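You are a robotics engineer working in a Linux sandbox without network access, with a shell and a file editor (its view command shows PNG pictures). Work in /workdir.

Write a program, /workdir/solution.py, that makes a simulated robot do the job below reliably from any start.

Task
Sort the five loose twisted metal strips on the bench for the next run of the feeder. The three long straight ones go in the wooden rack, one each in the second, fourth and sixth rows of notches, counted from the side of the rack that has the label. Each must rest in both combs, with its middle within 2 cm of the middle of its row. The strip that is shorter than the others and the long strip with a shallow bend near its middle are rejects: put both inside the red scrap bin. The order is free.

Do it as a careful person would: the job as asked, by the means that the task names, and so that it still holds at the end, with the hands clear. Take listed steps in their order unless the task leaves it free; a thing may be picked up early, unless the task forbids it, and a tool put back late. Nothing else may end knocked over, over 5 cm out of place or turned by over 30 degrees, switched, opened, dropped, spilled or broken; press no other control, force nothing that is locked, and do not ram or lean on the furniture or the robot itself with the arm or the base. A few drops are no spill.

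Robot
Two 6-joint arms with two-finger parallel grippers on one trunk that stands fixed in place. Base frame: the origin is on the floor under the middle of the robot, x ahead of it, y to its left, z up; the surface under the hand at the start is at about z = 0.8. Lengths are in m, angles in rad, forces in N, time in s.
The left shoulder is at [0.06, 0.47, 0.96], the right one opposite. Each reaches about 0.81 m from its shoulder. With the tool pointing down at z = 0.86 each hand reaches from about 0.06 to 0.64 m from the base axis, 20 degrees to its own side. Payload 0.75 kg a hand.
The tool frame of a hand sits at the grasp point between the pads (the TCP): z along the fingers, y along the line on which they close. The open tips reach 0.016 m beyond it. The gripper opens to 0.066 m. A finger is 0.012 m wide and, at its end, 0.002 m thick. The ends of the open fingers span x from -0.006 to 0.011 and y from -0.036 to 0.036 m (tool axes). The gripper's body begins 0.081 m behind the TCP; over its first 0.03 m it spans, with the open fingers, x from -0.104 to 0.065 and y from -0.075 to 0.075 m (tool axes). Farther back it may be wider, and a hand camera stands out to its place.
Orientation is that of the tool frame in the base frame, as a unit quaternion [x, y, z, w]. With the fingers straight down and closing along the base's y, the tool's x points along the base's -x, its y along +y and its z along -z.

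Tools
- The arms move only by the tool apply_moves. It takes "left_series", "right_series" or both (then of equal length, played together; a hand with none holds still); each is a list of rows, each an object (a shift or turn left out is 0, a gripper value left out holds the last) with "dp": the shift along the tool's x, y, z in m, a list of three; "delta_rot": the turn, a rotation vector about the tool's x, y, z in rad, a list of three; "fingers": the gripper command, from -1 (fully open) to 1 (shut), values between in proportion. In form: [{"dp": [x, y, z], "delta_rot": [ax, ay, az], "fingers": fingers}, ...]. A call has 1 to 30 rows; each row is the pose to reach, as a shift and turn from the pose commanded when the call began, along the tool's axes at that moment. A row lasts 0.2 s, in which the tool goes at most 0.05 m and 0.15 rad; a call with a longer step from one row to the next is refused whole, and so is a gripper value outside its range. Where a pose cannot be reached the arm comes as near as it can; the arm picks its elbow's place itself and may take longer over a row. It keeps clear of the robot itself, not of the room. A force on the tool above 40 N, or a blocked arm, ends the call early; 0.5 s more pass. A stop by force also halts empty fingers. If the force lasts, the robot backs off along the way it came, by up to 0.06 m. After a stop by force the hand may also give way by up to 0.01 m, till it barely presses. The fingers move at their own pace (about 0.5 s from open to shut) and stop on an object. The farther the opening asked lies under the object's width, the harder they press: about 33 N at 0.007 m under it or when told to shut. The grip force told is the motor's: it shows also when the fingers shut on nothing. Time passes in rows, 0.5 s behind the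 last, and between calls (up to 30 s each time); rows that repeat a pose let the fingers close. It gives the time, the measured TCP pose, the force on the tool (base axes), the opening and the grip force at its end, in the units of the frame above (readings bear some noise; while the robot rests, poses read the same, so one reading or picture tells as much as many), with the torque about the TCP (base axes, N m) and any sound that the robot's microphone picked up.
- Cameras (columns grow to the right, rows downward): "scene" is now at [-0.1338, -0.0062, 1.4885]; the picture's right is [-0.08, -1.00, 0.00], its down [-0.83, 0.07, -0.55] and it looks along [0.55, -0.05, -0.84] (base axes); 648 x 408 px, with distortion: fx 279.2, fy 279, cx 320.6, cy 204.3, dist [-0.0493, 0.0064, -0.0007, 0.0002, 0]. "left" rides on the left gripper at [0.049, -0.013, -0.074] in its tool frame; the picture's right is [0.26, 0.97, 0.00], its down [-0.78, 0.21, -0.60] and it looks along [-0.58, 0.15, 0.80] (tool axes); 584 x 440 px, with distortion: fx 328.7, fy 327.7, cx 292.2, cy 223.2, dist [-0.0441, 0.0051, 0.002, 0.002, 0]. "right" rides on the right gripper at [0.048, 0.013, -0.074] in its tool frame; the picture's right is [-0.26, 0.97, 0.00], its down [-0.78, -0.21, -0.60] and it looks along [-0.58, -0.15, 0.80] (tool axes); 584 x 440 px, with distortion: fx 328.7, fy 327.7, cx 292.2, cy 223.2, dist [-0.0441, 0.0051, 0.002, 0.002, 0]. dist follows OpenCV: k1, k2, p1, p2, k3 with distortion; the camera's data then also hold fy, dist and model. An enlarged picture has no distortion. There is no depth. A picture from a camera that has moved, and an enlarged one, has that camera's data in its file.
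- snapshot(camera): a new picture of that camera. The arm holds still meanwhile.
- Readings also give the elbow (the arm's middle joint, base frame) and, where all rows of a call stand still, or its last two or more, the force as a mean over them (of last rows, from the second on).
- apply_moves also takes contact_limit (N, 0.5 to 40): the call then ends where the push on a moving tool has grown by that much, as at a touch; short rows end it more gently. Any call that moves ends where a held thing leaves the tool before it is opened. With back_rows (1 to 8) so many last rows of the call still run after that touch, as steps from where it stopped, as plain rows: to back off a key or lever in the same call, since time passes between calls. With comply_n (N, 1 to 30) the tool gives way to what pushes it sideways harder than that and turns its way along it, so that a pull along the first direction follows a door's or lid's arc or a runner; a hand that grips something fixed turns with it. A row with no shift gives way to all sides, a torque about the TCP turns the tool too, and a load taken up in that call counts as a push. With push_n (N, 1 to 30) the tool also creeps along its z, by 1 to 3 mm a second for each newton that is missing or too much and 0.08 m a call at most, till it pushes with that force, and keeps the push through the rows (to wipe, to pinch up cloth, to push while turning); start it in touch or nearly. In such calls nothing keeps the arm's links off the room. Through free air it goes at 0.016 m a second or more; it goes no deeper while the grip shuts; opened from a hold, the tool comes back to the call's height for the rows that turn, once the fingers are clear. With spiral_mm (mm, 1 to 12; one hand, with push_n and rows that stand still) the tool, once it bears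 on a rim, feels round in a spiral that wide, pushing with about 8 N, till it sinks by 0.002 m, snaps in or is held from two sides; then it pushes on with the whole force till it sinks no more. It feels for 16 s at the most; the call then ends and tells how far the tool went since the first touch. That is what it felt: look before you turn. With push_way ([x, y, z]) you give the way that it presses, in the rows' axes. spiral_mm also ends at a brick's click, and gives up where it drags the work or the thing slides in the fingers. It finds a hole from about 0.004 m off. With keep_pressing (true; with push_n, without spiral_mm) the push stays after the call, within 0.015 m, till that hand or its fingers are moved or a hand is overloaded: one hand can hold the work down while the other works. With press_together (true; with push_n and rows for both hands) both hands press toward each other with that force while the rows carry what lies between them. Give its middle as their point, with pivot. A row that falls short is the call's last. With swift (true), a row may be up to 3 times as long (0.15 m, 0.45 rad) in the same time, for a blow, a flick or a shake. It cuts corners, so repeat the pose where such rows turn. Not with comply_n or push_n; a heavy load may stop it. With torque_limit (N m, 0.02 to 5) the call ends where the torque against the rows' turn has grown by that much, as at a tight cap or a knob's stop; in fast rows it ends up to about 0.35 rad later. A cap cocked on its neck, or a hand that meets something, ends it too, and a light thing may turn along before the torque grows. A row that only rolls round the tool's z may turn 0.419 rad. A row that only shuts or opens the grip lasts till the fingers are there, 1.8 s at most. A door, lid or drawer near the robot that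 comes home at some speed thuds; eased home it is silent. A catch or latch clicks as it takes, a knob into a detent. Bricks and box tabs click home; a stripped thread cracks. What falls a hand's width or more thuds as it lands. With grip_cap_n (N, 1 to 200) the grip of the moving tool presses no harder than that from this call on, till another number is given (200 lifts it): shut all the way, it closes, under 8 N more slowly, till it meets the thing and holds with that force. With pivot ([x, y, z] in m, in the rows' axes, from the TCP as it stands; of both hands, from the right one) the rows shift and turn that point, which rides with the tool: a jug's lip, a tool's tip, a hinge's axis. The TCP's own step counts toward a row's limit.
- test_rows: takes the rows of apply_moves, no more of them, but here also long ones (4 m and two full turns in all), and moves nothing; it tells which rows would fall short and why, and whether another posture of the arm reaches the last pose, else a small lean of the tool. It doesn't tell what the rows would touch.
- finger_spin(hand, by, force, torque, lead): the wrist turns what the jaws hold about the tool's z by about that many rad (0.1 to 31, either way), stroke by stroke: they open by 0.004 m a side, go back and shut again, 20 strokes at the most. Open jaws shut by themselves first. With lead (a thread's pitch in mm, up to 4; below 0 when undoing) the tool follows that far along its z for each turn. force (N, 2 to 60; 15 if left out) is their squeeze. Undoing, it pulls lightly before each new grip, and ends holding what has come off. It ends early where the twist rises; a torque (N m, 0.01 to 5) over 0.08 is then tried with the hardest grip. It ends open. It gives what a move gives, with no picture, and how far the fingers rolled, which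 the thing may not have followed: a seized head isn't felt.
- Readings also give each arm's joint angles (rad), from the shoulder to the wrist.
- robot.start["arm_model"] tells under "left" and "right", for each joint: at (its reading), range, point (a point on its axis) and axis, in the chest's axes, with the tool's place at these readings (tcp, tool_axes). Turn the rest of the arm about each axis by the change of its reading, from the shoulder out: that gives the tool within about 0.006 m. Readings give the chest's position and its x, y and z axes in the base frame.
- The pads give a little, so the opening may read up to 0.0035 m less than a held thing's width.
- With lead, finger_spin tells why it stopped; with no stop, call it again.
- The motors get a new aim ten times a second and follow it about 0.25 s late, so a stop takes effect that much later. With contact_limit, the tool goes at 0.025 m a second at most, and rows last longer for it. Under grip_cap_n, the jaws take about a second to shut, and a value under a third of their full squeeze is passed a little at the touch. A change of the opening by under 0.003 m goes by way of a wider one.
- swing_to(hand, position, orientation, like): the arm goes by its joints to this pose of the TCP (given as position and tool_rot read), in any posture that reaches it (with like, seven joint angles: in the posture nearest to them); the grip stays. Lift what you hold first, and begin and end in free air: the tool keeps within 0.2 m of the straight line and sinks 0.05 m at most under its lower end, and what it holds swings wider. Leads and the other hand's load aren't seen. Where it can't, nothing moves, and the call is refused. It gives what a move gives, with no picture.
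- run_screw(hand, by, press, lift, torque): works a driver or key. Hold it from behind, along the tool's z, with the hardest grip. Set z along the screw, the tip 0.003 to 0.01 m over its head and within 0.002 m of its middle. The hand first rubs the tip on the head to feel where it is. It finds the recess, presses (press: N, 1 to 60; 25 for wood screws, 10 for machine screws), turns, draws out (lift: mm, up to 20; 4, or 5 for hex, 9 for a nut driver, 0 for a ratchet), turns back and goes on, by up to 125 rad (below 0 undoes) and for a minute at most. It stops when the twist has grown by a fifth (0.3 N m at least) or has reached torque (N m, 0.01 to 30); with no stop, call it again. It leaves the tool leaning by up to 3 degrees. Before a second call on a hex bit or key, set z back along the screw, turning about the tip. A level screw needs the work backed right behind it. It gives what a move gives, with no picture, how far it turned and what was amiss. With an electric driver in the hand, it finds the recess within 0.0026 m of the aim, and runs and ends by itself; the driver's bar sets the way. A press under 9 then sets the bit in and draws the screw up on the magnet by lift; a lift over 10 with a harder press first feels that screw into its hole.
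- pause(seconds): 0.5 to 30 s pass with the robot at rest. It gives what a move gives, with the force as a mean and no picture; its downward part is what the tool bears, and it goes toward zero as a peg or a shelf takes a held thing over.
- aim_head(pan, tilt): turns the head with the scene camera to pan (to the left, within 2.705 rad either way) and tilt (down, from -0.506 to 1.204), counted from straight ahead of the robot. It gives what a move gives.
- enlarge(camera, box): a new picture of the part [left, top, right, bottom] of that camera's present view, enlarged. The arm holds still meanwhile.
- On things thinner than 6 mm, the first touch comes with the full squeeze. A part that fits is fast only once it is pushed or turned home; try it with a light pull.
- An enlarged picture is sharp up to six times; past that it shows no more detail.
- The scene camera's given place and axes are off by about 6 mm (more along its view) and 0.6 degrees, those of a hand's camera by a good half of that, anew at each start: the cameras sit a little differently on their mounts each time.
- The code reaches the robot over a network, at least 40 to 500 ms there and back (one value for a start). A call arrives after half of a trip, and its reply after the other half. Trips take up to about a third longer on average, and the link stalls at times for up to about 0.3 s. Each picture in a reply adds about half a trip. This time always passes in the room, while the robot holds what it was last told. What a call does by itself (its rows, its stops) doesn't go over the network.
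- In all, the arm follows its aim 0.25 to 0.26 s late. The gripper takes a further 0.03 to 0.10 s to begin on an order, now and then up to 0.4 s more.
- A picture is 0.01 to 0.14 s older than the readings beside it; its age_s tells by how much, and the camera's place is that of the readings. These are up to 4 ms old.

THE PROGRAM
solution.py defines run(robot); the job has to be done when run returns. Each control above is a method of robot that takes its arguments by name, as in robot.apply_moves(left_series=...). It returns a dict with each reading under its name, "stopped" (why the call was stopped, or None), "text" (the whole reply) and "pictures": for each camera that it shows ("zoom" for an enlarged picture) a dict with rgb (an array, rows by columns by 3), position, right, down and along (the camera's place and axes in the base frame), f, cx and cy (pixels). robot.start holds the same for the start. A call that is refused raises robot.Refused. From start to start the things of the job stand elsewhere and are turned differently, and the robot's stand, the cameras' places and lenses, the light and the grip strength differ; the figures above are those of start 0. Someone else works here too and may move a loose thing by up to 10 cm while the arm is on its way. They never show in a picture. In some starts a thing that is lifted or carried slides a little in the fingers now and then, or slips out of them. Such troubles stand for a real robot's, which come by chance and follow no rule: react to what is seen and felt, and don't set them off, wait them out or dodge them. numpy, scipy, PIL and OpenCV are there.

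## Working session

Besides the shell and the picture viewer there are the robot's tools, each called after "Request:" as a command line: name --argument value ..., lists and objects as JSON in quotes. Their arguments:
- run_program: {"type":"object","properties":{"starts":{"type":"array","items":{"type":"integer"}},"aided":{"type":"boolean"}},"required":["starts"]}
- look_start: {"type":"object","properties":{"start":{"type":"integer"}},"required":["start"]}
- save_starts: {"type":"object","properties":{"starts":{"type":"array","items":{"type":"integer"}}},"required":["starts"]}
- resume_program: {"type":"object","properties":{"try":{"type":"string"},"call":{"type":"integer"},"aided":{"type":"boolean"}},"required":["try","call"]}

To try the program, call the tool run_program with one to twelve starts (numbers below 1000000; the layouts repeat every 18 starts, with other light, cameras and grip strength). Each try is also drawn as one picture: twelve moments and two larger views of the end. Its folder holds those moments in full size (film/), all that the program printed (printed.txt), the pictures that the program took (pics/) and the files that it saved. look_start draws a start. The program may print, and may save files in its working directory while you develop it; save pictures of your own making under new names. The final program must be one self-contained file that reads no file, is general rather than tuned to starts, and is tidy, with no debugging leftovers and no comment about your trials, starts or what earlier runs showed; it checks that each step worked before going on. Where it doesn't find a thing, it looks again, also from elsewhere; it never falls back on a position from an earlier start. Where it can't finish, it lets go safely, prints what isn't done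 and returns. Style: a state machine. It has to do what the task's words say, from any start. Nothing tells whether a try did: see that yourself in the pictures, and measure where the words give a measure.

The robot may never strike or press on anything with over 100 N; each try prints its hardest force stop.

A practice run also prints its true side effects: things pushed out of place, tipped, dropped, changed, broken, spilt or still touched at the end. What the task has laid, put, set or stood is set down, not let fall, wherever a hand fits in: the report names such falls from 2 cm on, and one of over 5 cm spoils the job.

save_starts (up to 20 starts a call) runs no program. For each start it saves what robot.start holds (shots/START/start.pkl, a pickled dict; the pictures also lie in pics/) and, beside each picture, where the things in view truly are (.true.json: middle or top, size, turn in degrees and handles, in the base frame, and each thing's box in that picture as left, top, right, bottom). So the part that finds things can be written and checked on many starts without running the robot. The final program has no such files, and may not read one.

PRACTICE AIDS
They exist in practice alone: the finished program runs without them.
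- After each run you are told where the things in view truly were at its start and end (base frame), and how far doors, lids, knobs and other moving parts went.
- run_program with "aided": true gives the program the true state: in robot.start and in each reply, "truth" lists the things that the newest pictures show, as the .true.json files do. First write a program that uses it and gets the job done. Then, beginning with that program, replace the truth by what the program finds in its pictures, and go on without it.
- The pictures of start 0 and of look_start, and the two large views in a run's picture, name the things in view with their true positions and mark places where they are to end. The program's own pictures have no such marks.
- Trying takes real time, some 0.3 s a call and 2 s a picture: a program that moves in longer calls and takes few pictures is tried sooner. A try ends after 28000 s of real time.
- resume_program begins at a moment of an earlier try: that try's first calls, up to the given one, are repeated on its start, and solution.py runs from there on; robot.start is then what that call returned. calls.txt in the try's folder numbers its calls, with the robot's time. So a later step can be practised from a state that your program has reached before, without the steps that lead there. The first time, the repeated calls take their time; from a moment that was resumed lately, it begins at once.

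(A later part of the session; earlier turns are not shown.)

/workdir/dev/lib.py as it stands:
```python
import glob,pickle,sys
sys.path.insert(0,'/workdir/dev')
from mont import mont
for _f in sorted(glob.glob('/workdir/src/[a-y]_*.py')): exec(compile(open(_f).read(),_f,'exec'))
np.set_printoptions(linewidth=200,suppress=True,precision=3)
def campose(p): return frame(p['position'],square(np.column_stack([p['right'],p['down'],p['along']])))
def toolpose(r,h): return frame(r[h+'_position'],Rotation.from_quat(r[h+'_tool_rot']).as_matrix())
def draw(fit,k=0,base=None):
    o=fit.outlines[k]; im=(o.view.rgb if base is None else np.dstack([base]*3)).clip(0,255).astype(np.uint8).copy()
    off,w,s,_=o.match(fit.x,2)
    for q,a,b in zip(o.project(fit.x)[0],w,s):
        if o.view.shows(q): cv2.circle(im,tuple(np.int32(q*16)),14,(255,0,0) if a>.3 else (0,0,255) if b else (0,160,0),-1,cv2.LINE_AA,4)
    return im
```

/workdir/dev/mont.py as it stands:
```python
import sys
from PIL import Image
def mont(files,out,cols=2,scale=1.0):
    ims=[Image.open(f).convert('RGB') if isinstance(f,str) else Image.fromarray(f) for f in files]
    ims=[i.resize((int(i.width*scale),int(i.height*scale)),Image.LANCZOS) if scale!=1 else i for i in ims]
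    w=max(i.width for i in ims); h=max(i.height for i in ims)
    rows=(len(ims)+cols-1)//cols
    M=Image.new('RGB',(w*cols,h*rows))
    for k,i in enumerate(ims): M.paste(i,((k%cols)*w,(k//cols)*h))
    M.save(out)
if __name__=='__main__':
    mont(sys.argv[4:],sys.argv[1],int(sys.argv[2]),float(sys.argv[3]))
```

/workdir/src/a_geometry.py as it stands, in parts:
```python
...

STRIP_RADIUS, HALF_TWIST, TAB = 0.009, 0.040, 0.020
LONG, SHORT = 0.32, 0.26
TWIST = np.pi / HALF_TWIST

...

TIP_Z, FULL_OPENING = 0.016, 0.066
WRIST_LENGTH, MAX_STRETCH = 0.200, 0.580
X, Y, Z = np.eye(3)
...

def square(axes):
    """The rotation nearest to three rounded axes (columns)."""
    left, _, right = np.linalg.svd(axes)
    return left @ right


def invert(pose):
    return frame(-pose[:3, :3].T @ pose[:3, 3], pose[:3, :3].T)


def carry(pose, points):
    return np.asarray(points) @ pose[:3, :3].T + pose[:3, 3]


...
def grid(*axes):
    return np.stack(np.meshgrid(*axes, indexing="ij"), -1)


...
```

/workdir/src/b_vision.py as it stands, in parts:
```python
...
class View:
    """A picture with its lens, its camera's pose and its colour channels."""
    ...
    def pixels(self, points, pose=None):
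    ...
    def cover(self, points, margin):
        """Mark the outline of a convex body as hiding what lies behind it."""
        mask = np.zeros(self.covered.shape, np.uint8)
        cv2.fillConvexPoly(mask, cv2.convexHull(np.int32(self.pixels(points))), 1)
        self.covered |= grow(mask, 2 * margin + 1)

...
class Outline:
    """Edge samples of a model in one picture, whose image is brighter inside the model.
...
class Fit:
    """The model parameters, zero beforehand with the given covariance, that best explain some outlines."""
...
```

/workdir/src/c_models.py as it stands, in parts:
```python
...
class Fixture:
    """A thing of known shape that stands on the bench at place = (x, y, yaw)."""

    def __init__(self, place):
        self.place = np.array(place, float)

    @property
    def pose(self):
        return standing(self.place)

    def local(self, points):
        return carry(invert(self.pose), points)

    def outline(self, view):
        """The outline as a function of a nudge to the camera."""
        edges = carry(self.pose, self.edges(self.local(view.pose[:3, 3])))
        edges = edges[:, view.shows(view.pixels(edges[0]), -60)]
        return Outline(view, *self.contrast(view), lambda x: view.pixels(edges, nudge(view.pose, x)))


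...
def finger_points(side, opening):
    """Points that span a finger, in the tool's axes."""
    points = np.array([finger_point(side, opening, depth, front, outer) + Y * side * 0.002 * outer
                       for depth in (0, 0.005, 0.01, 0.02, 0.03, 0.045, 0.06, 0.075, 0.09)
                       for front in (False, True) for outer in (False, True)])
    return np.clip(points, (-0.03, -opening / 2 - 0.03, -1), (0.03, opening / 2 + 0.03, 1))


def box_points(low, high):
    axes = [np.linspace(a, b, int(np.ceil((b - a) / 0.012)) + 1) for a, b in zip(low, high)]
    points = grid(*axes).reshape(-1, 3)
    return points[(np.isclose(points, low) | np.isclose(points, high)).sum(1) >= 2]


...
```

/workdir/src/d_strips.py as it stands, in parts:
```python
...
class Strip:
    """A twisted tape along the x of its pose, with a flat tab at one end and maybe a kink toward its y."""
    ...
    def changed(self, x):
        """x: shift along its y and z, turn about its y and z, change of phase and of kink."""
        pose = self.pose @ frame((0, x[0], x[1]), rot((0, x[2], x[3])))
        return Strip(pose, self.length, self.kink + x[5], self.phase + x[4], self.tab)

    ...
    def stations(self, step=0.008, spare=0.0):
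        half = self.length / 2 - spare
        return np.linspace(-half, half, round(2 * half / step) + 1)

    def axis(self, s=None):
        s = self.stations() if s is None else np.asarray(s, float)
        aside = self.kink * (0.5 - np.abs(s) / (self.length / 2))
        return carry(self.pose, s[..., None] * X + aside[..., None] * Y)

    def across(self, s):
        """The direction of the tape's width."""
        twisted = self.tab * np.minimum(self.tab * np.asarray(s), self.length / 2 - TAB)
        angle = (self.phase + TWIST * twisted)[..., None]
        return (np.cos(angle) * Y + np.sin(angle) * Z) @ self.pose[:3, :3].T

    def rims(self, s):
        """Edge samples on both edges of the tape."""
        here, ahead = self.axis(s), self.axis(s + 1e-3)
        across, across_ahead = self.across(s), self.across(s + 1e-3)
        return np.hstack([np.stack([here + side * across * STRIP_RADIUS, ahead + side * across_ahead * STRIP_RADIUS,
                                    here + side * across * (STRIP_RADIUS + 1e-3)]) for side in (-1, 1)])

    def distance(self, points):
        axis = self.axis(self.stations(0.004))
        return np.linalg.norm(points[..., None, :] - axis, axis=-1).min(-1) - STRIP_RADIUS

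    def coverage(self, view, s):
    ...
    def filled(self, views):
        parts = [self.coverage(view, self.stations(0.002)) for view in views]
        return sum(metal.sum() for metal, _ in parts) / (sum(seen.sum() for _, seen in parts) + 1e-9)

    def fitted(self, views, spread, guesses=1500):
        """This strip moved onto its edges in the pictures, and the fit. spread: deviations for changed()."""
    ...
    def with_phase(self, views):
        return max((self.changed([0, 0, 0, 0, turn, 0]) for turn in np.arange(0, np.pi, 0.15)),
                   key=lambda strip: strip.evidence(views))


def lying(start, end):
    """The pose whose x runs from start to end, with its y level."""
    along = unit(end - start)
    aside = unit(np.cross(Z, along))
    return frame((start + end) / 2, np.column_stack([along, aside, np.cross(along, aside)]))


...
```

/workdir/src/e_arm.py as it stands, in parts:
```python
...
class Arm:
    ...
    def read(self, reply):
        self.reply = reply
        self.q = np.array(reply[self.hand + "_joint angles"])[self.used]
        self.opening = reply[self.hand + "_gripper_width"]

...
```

View /workdir/pics/a.png

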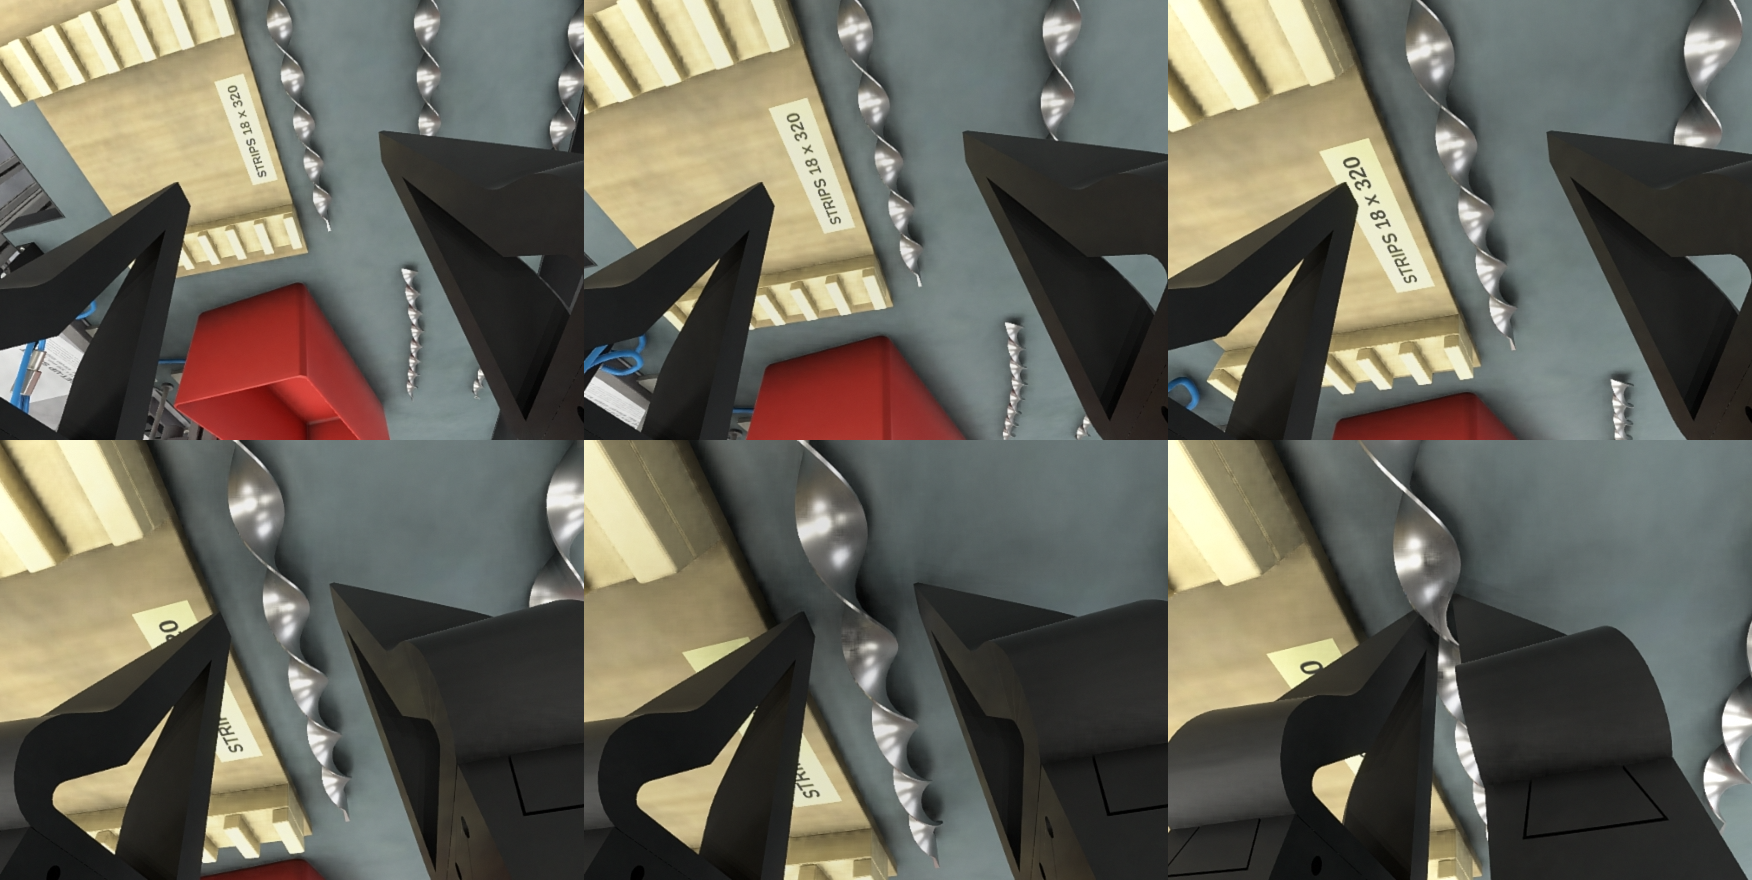

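View /workdir/pics/b.png

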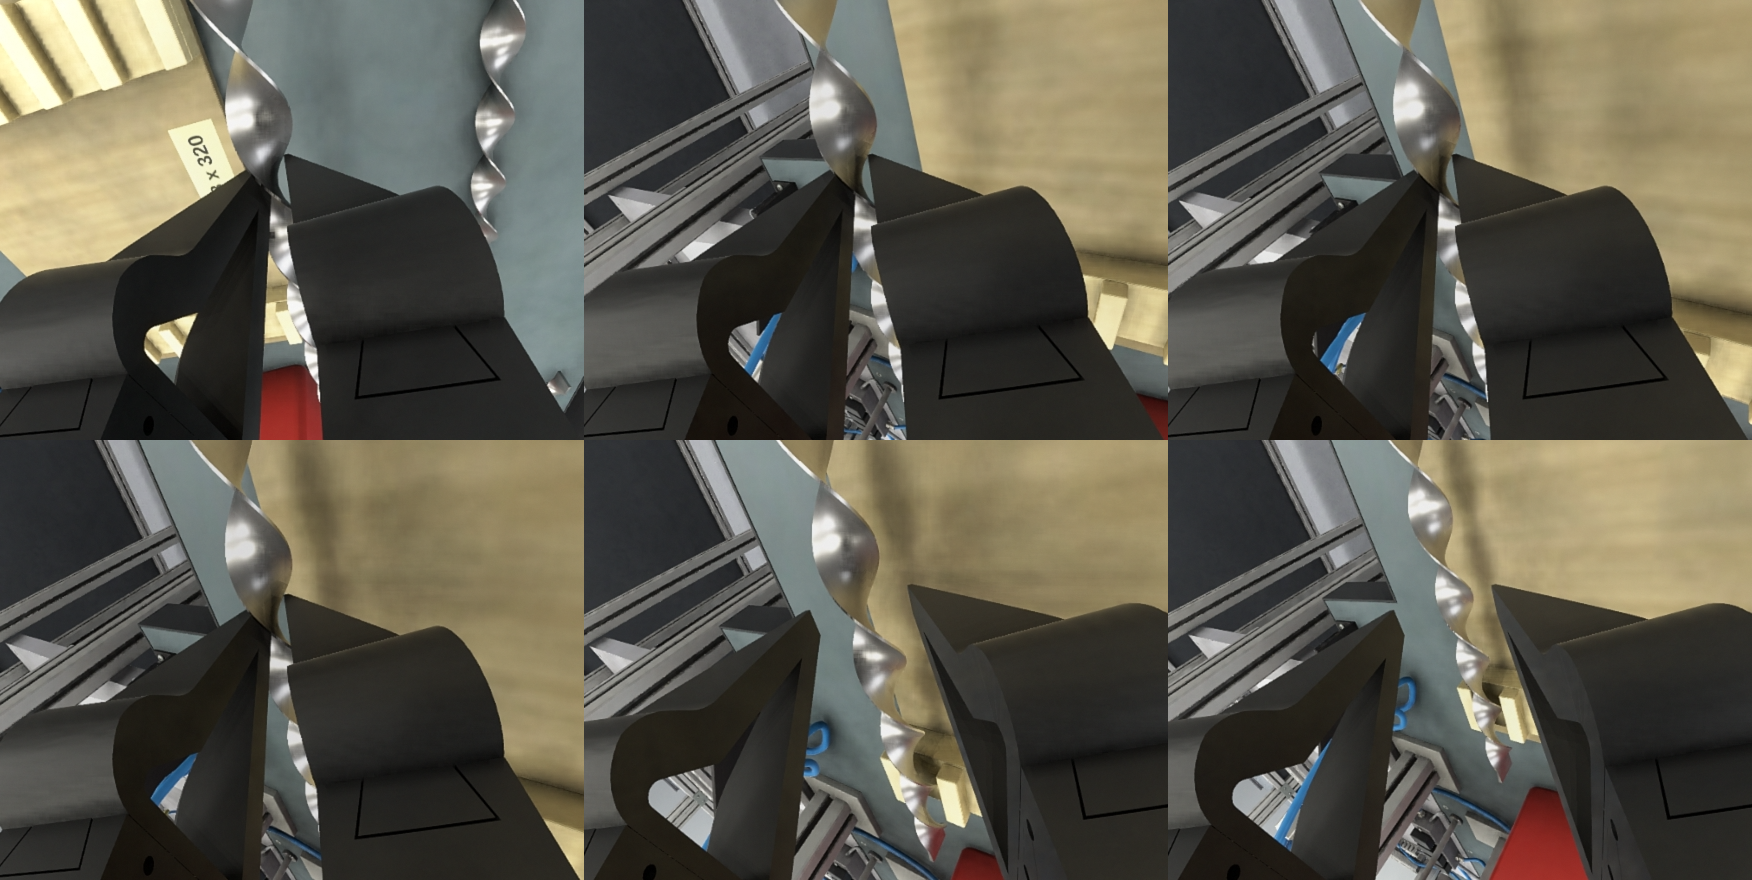

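```bash
cd /workdir; cat >> dev/lib.py <<'EOF'
def load(run):
    return pickle.load(open(glob.glob(f'/workdir/runs/{run}*/log.pkl')[0],'rb'))
def overlay(view,strip,im=None,col=(255,0,0)):
    im=view.rgb.clip(0,255).astype(np.uint8).copy() if im is None else im
    s=strip.stations(0.001)
    for side in(-1,1):
        q=view.pixels(strip.axis(s)+side*strip.across(s)*STRIP_RADIUS)
        cv2.polylines(im,[np.int32(q*16)],False,col,1,cv2.LINE_AA,4)
    return im
EOF
cat > dev/t2.py <<'EOF'
exec(open('/workdir/dev/lib.py').read())
log=load('005')
cal=[k for n,k,r in log if n=='note' and k[0]=='cal'][0]
V=[]
for i,(n,k,r) in enumerate(log):
    if n=='note' and k[0]=='pose':
        p=log[i-1][2]['pictures']['right']; w=[r['right_gripper_width'] for _,_,r in log[:i] if 'right_gripper_width' in r][-1]
        v=View(p,k[2],cal[8]); v.tool=k[1]
        for side in(-1,1): v.cover(carry(k[1],finger_points(side,w)[:28]),4)
        V.append(v)
c=np.array([0.44,-0.373,0.809])+[-0.0062,-0.0022,0]
out=[]
for TWIST in(np.pi/.04,-np.pi/.04):
    s=Strip(lying(c-Y*.16,c+Y*.16),LONG,0,0,1).with_phase(V[:4])
    s,f=s.fitted(V[:4],[.003,.002,.01,.02,.3,.002])
    print(TWIST,s.middle,s.kink,f.share,s.across(np.array(.15)),s.filled(V[:4]))
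    out+=[overlay(V[k],s) for k in(0,2)]+[np.uint8(np.dstack([V[2].metal*255]*3))]
mont(out,'pics/a.png',3)
EOF
python3 dev/t2.py
```

```text
78.53981633974483 [ 0.434 -0.375  0.808] -0.0008531706587551944 0.32207563128574507 [-0.584  0.021  0.812] 0.8310817705073587
-78.53981633974483 [ 0.433 -0.375  0.813] 0.0003617120085688882 0.5199824454346919 [0.396 0.01  0.918] 0.857065048852865
```

View /workdir/pics/a.png

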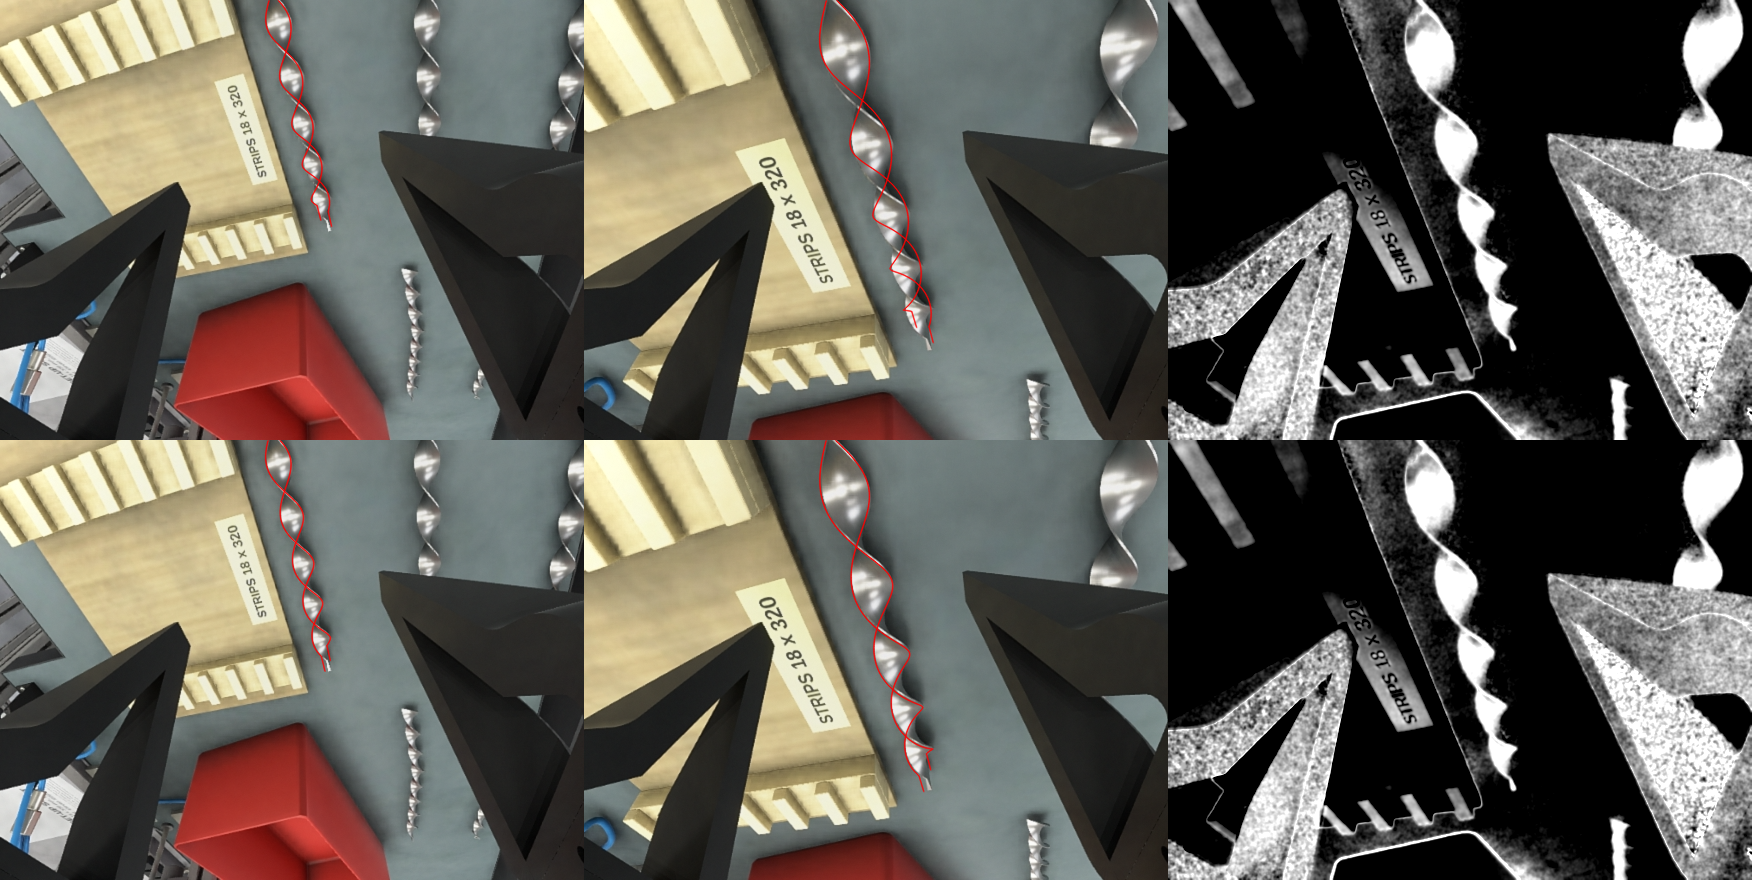

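```bash
cd /workdir; cat > dev/t3.py <<'EOF'
exec(open('/workdir/dev/t2.py').read().split('out=[]')[0])
TWIST=-np.pi/.04
s0=Strip(lying(c-Y*.16,c+Y*.16),LONG,0,0,1).with_phase(V[:4])
def model(x):
    global TWIST,STRIP_RADIUS
    TWIST=-np.pi/(0.042+x[6]); STRIP_RADIUS=0.009+x[7]
    return s0.changed(x[:6])
ss=s0.stations(0.003,0.025)
O=[Outline(v,v.metal,np.zeros_like(v.covered),lambda x,v=v:v.pixels(model(x).rims(ss))) for v in V[:5]]
f=Fit(O,np.diag(np.square([.003,.002,.005,.02,.5,.001,.002,.0005])),3000,slack=1.2); print(f.x*1000,f.share)
s=model(f.x); print(s.middle,s.across(np.array([.14,0.0,-.16])))
# vertical sections
t=np.linspace(-.16,.14,3001); a=np.abs(s.across(t)[:,2]); print([round(t[i],4) for i in range(1,3000) if a[i]>=a[i-1] and a[i]>a[i+1]])
out=[overlay(V[k],s) for k in(0,1,2,3,4)]
mont(out,'pics/a.png',3)
EOF
python3 dev/t3.py
```

```text
[ 0.022  1.208  2.386 -8.124 22.59   0.196 -1.983  0.464] 0.5154083553010204
[ 0.434 -0.375  0.81 ] [[ 0.459 -0.002  0.888]
 [-0.89   0.008  0.455]
 [-0.893  0.008  0.45 ]]
[np.float64(-0.134), np.float64(-0.094), np.float64(-0.054), np.float64(-0.014), np.float64(0.026), np.float64(0.066), np.float64(0.1061)]
```

View /workdir/pics/a.png

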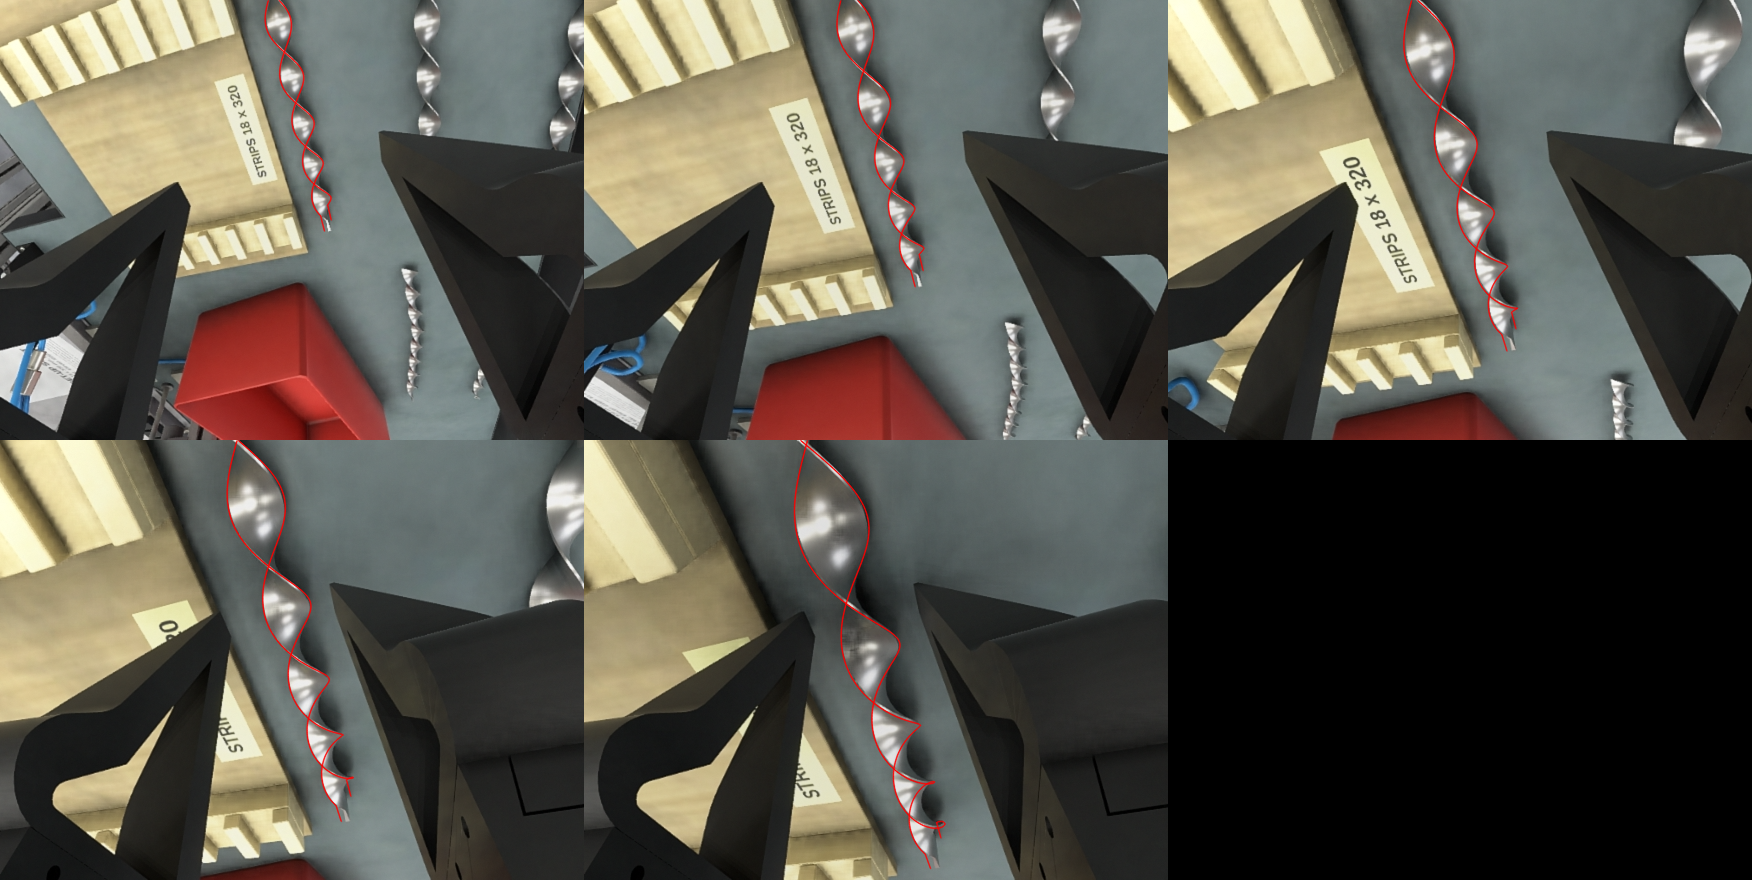

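```bash
cd /workdir; python3 - <<'EOF'
import re
def sub(f,a,b):
    s=open(f).read(); assert a in s,(f,a); open(f,'w').write(s.replace(a,b,1))
A='src/a_geometry.py'
sub(A,'0.009, 0.040, 0.020','0.009, 0.040, 0.015')
sub(A,'TWIST = np.pi / HALF_TWIST','TWIST = -np.pi / HALF_TWIST')
sub(A,'TIP_Z, FULL_OPENING = 0.016, 0.066\nWRIST_LENGTH, MAX_STRETCH = 0.200, 0.580','TIP_Z, PAD_X, FULL_OPENING = 0.016, 0.004, 0.066\nUPPER_ARM, FOREARM, WRIST_LENGTH, FOREARM_RADIUS = 0.306, 0.300, 0.200, 0.040')
sub(A,'''def square(axes):''','''def frames(x=0, y=0, z=0, yaw=0, roll=0, pitch=0):
    """Many poses at once: shifted, then turned about their z, their x and their y."""
    values = np.column_stack(np.broadcast_arrays(x, y, z, yaw, roll, pitch))
    poses = np.tile(np.eye(4), (len(values), 1, 1))
    poses[:, :3, 3], poses[:, :3, :3] = values[:, :3], Rotation.from_euler("ZXY", values[:, 3:]).as_matrix()
    return poses


def square(axes):''')
sub(A,'''    return np.asarray(points) @ pose[:3, :3].T + pose[:3, 3]
''','''    """Points given in a pose's axes, in its parent's; for many poses, one set of points to each."""
    origin = pose[:3, 3] if pose.ndim == 2 else pose[:, None, :3, 3]
    return np.asarray(points) @ np.swapaxes(pose[..., :3, :3], -1, -2) + origin
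''')
C='src/c_models.py'
sub(C,'''    def local(self, points):
        return carry(invert(self.pose), points)
''','''    @property
    def corners(self):
        return carry(self.pose, self.CORNERS)

    def local(self, points):
        return carry(invert(self.pose), points)
''')
s=open(C).read()
s=s[:s.index('def box_points')]+'''def box_edges(low, high, step):
    axes = [np.linspace(a, b, int(np.ceil((b - a) / step)) + 1) for a, b in zip(low, high)]
    points = grid(*axes).reshape(-1, 3)
    return points[(np.isclose(points, low) | np.isclose(points, high)).sum(1) >= 2]


# The gripper's body in the tool's axes: rail, rail's middle, bracket, camera and wrist.
BODY_PARTS = [box_edges((-0.024, -0.075, -0.106), (0.024, 0.075, -0.081), 0.006),
              box_edges((-0.036, -0.035, -0.106), (0.036, 0.035, -0.081), 0.015),
              box_edges((-0.112, -0.023, -0.136), (-0.036, 0.023, -0.090), 0.010),
              box_edges((0.040, -0.025, -0.097), (0.066, 0.025, -0.068), 0.010),
              box_edges((-0.032, -0.032, -0.200), (0.032, 0.032, -0.106), 0.008)]
BODY = np.vstack(BODY_PARTS)
'''
open(C,'w').write(s)
D='src/d_strips.py'
sub(D,'''        axis = self.axis(self.stations(0.004))
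        return np.linalg.norm(points[..., None, :] - axis, axis=-1).min(-1) - STRIP_RADIUS
''','''        """How far points are from the strip and the space under it."""
        level = lying(*self.axis([-1e-3, 1e-3]))
        along = np.clip((points - self.middle) @ level[:3, 0], -self.length / 2, self.length / 2)
        off = (points - self.axis(along)) @ level[:3, :3]
        off[..., 2] = np.maximum(off[..., 2], 0)
        return np.linalg.norm(off, axis=-1) - STRIP_RADIUS
''')
sub(D,'''    @property
    def kind(self):''','''    @property
    def corners(self):
        return carry(self.pose, corners((self.length / 2, *[STRIP_RADIUS + abs(self.kink) / 2] * 2)))

    @property
    def kind(self):''')
EOF
python3 - <<'EOF'
import pickle,numpy as np,json
d=pickle.load(open('/workdir/shots/0/start.pkl','rb'))
for h in ('right','left'):
    m=d['arm_model'][h]
    for k in m: print(h,k,m[k])
import glob
print(json.load(open('/workdir/runs/005_start0/pics/003_zoom.json')))
from PIL import Image
print(Image.open('/workdir/runs/005_start0/pics/003_zoom.png').size)
for s in range(18):
    t={x['name']:x for x in json.load(open(f'/workdir/shots/{s}/pics/000_scene.true.json'))['things']}
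    print(s,[(t[n]['centre'][:2],t[n]['yaw']) for n in('red scrap bin','bent twisted strip','short twisted strip') if n in t])
EOF
```

```text
right at [0.23038, -0.27803, 0.0, 1.53798, -0.00297, 1.88932, 0.22689]
right range [[-3.05433, 3.05433], [-1.81514, 1.22173], [0.0, 0.0], [0.03491, 3.10669], [-3.05433, 3.05433], [-1.8326, 2.19911], [-3.05433, 3.05433]]
right point [[0.06, -0.47, -0.048], [0.06, -0.47, 0.0], [0.06, -0.47, 0.0], [0.0356, -0.4757, 0.3048], [0.221, -0.4322, 0.366], [0.3137, -0.4105, 0.3966], [0.313, -0.411, 0.2918]]
right axis [[0.0, 0.0, 1.0], [-0.2283, 0.9736, 0.0], [0.0, 0.0, 0.0], [-0.2283, 0.9736, 0.0], [0.9269, 0.2174, 0.3058], [-0.2274, 0.9738, -0.0028], [-0.0068, -0.0045, -1.0]]
right slides [False, False, False, False, False, False, False]
right tcp [0.3124, -0.4114, 0.1968]
right tool_axes [[-1.0, -0.0018, 0.006], [-0.0018, 1.0, -0.0045], [-0.006, -0.0045, -1.0]]
left at [-0.00209, -0.34174, 0.0, 1.60745, 0.00105, 1.88321, -0.00367]
left range [[-3.05433, 3.05433], [-1.81514, 1.22173], [0.0, 0.0], [0.03491, 3.10669], [-3.05433, 3.05433], [-1.8326, 2.19911], [-3.05433, 3.05433]]
left point [[0.06, 0.47, -0.0481], [0.06, 0.47, 0.0], [0.06, 0.47, 0.0], [0.0156, 0.4699, 0.3026], [0.2064, 0.4703, 0.3627], [0.3017, 0.4705, 0.3927], [0.301, 0.4704, 0.288]]
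left axis [[0.0, 0.0, -1.0], [-0.0021, 1.0, 0.0], [0.0, 0.0, 0.0], [-0.0021, 1.0, 0.0], [-0.9538, -0.002, -0.3003], [-0.0018, 1.0, -0.001], [0.0074, 0.0011, 1.0]]
left slides [False, False, False, False, False, False, False]
left tcp [0.3003, 0.4703, 0.193]
left tool_axes [[-1.0, 0.0011, 0.0066], [0.0011, 1.0, -0.0011], [-0.0066, -0.0011, -1.0]]
{'position': [-0.1232, -0.0126, 1.5035], 'right': [-0.1479, -0.989, 0.0], 'down': [-0.7104, 0.1063, -0.6957], 'along': [0.6881, -0.1029, -0.7183], 'f': 448.6, 'cx': 335.5, 'cy': 158.5, 'age_s': 0.102}
(648, 411)
0 [([0.532, 0.068], -170.0), ([0.364, 0.035], -95.0), ([0.244, 0.092], 84.0)]
1 [([0.522, 0.084], -170.0), ([0.379, 0.12], -90.0), ([0.262, 0.222], 95.0)]
2 [([0.524, 0.21], -174.0), ([0.379, 0.17], -90.0), ([0.241, 0.046], 73.0)]
3 [([0.57, 0.07], 0.0), ([0.408, 0.078], -98.0), ([0.31, 0.093], -96.0)]
4 [([0.52, 0.07], 0.0), ([0.372, -0.022], 77.0), ([0.231, 0.027], 92.0)]
5 [([0.53, 0.091], -179.0), ([0.353, 0.083], -94.0), ([0.241, 0.054], 74.0)]
6 [([0.52, 0.12], 0.0), ([0.379, 0.12], -90.0), ([0.265, 0.236], -99.0)]
7 [([0.57, 0.12], 0.0), ([0.428, 0.144], 86.0), ([0.313, 0.136], 67.0)]
8 [([0.52, 0.17], 0.0), ([0.378, 0.068], -83.0), ([0.26, 0.177], 94.0)]
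9 [([0.587, 0.127], 164.0), ([0.406, 0.089], 82.0), ([0.275, 0.195], 102.0)]
10 [([0.57, 0.12], 0.0), ([0.393, 0.138], -91.0), ([0.312, 0.134], -81.0)]
11 [([0.525, 0.129], 1.0), ([0.373, 0.119], 98.0), ([0.236, 0.197], 98.0)]
12 [([0.533, 0.157], -179.0), ([0.379, 0.12], -90.0), ([0.278, 0.104], -108.0)]
13 [([0.52, 0.07], 0.0), ([0.368, 0.064], -84.0), ([0.262, 0.002], -112.0)]
14 [([0.52, 0.12], 0.0), ([0.352, 0.105], -74.0), ([0.244, 0.204], -88.0)]
15 [([0.516, 0.14], -180.0), ([0.362, 0.08], -93.0), ([0.309, 0.084], 91.0)]
16 [([0.57, 0.07], 0.0), ([0.408, 0.078], -93.0), ([0.293, 0.028], -98.0)]
17 [([0.534, 0.043], 2.0), ([0.384, 0.014], 83.0), ([0.297, 0.057], -98.0)]
```

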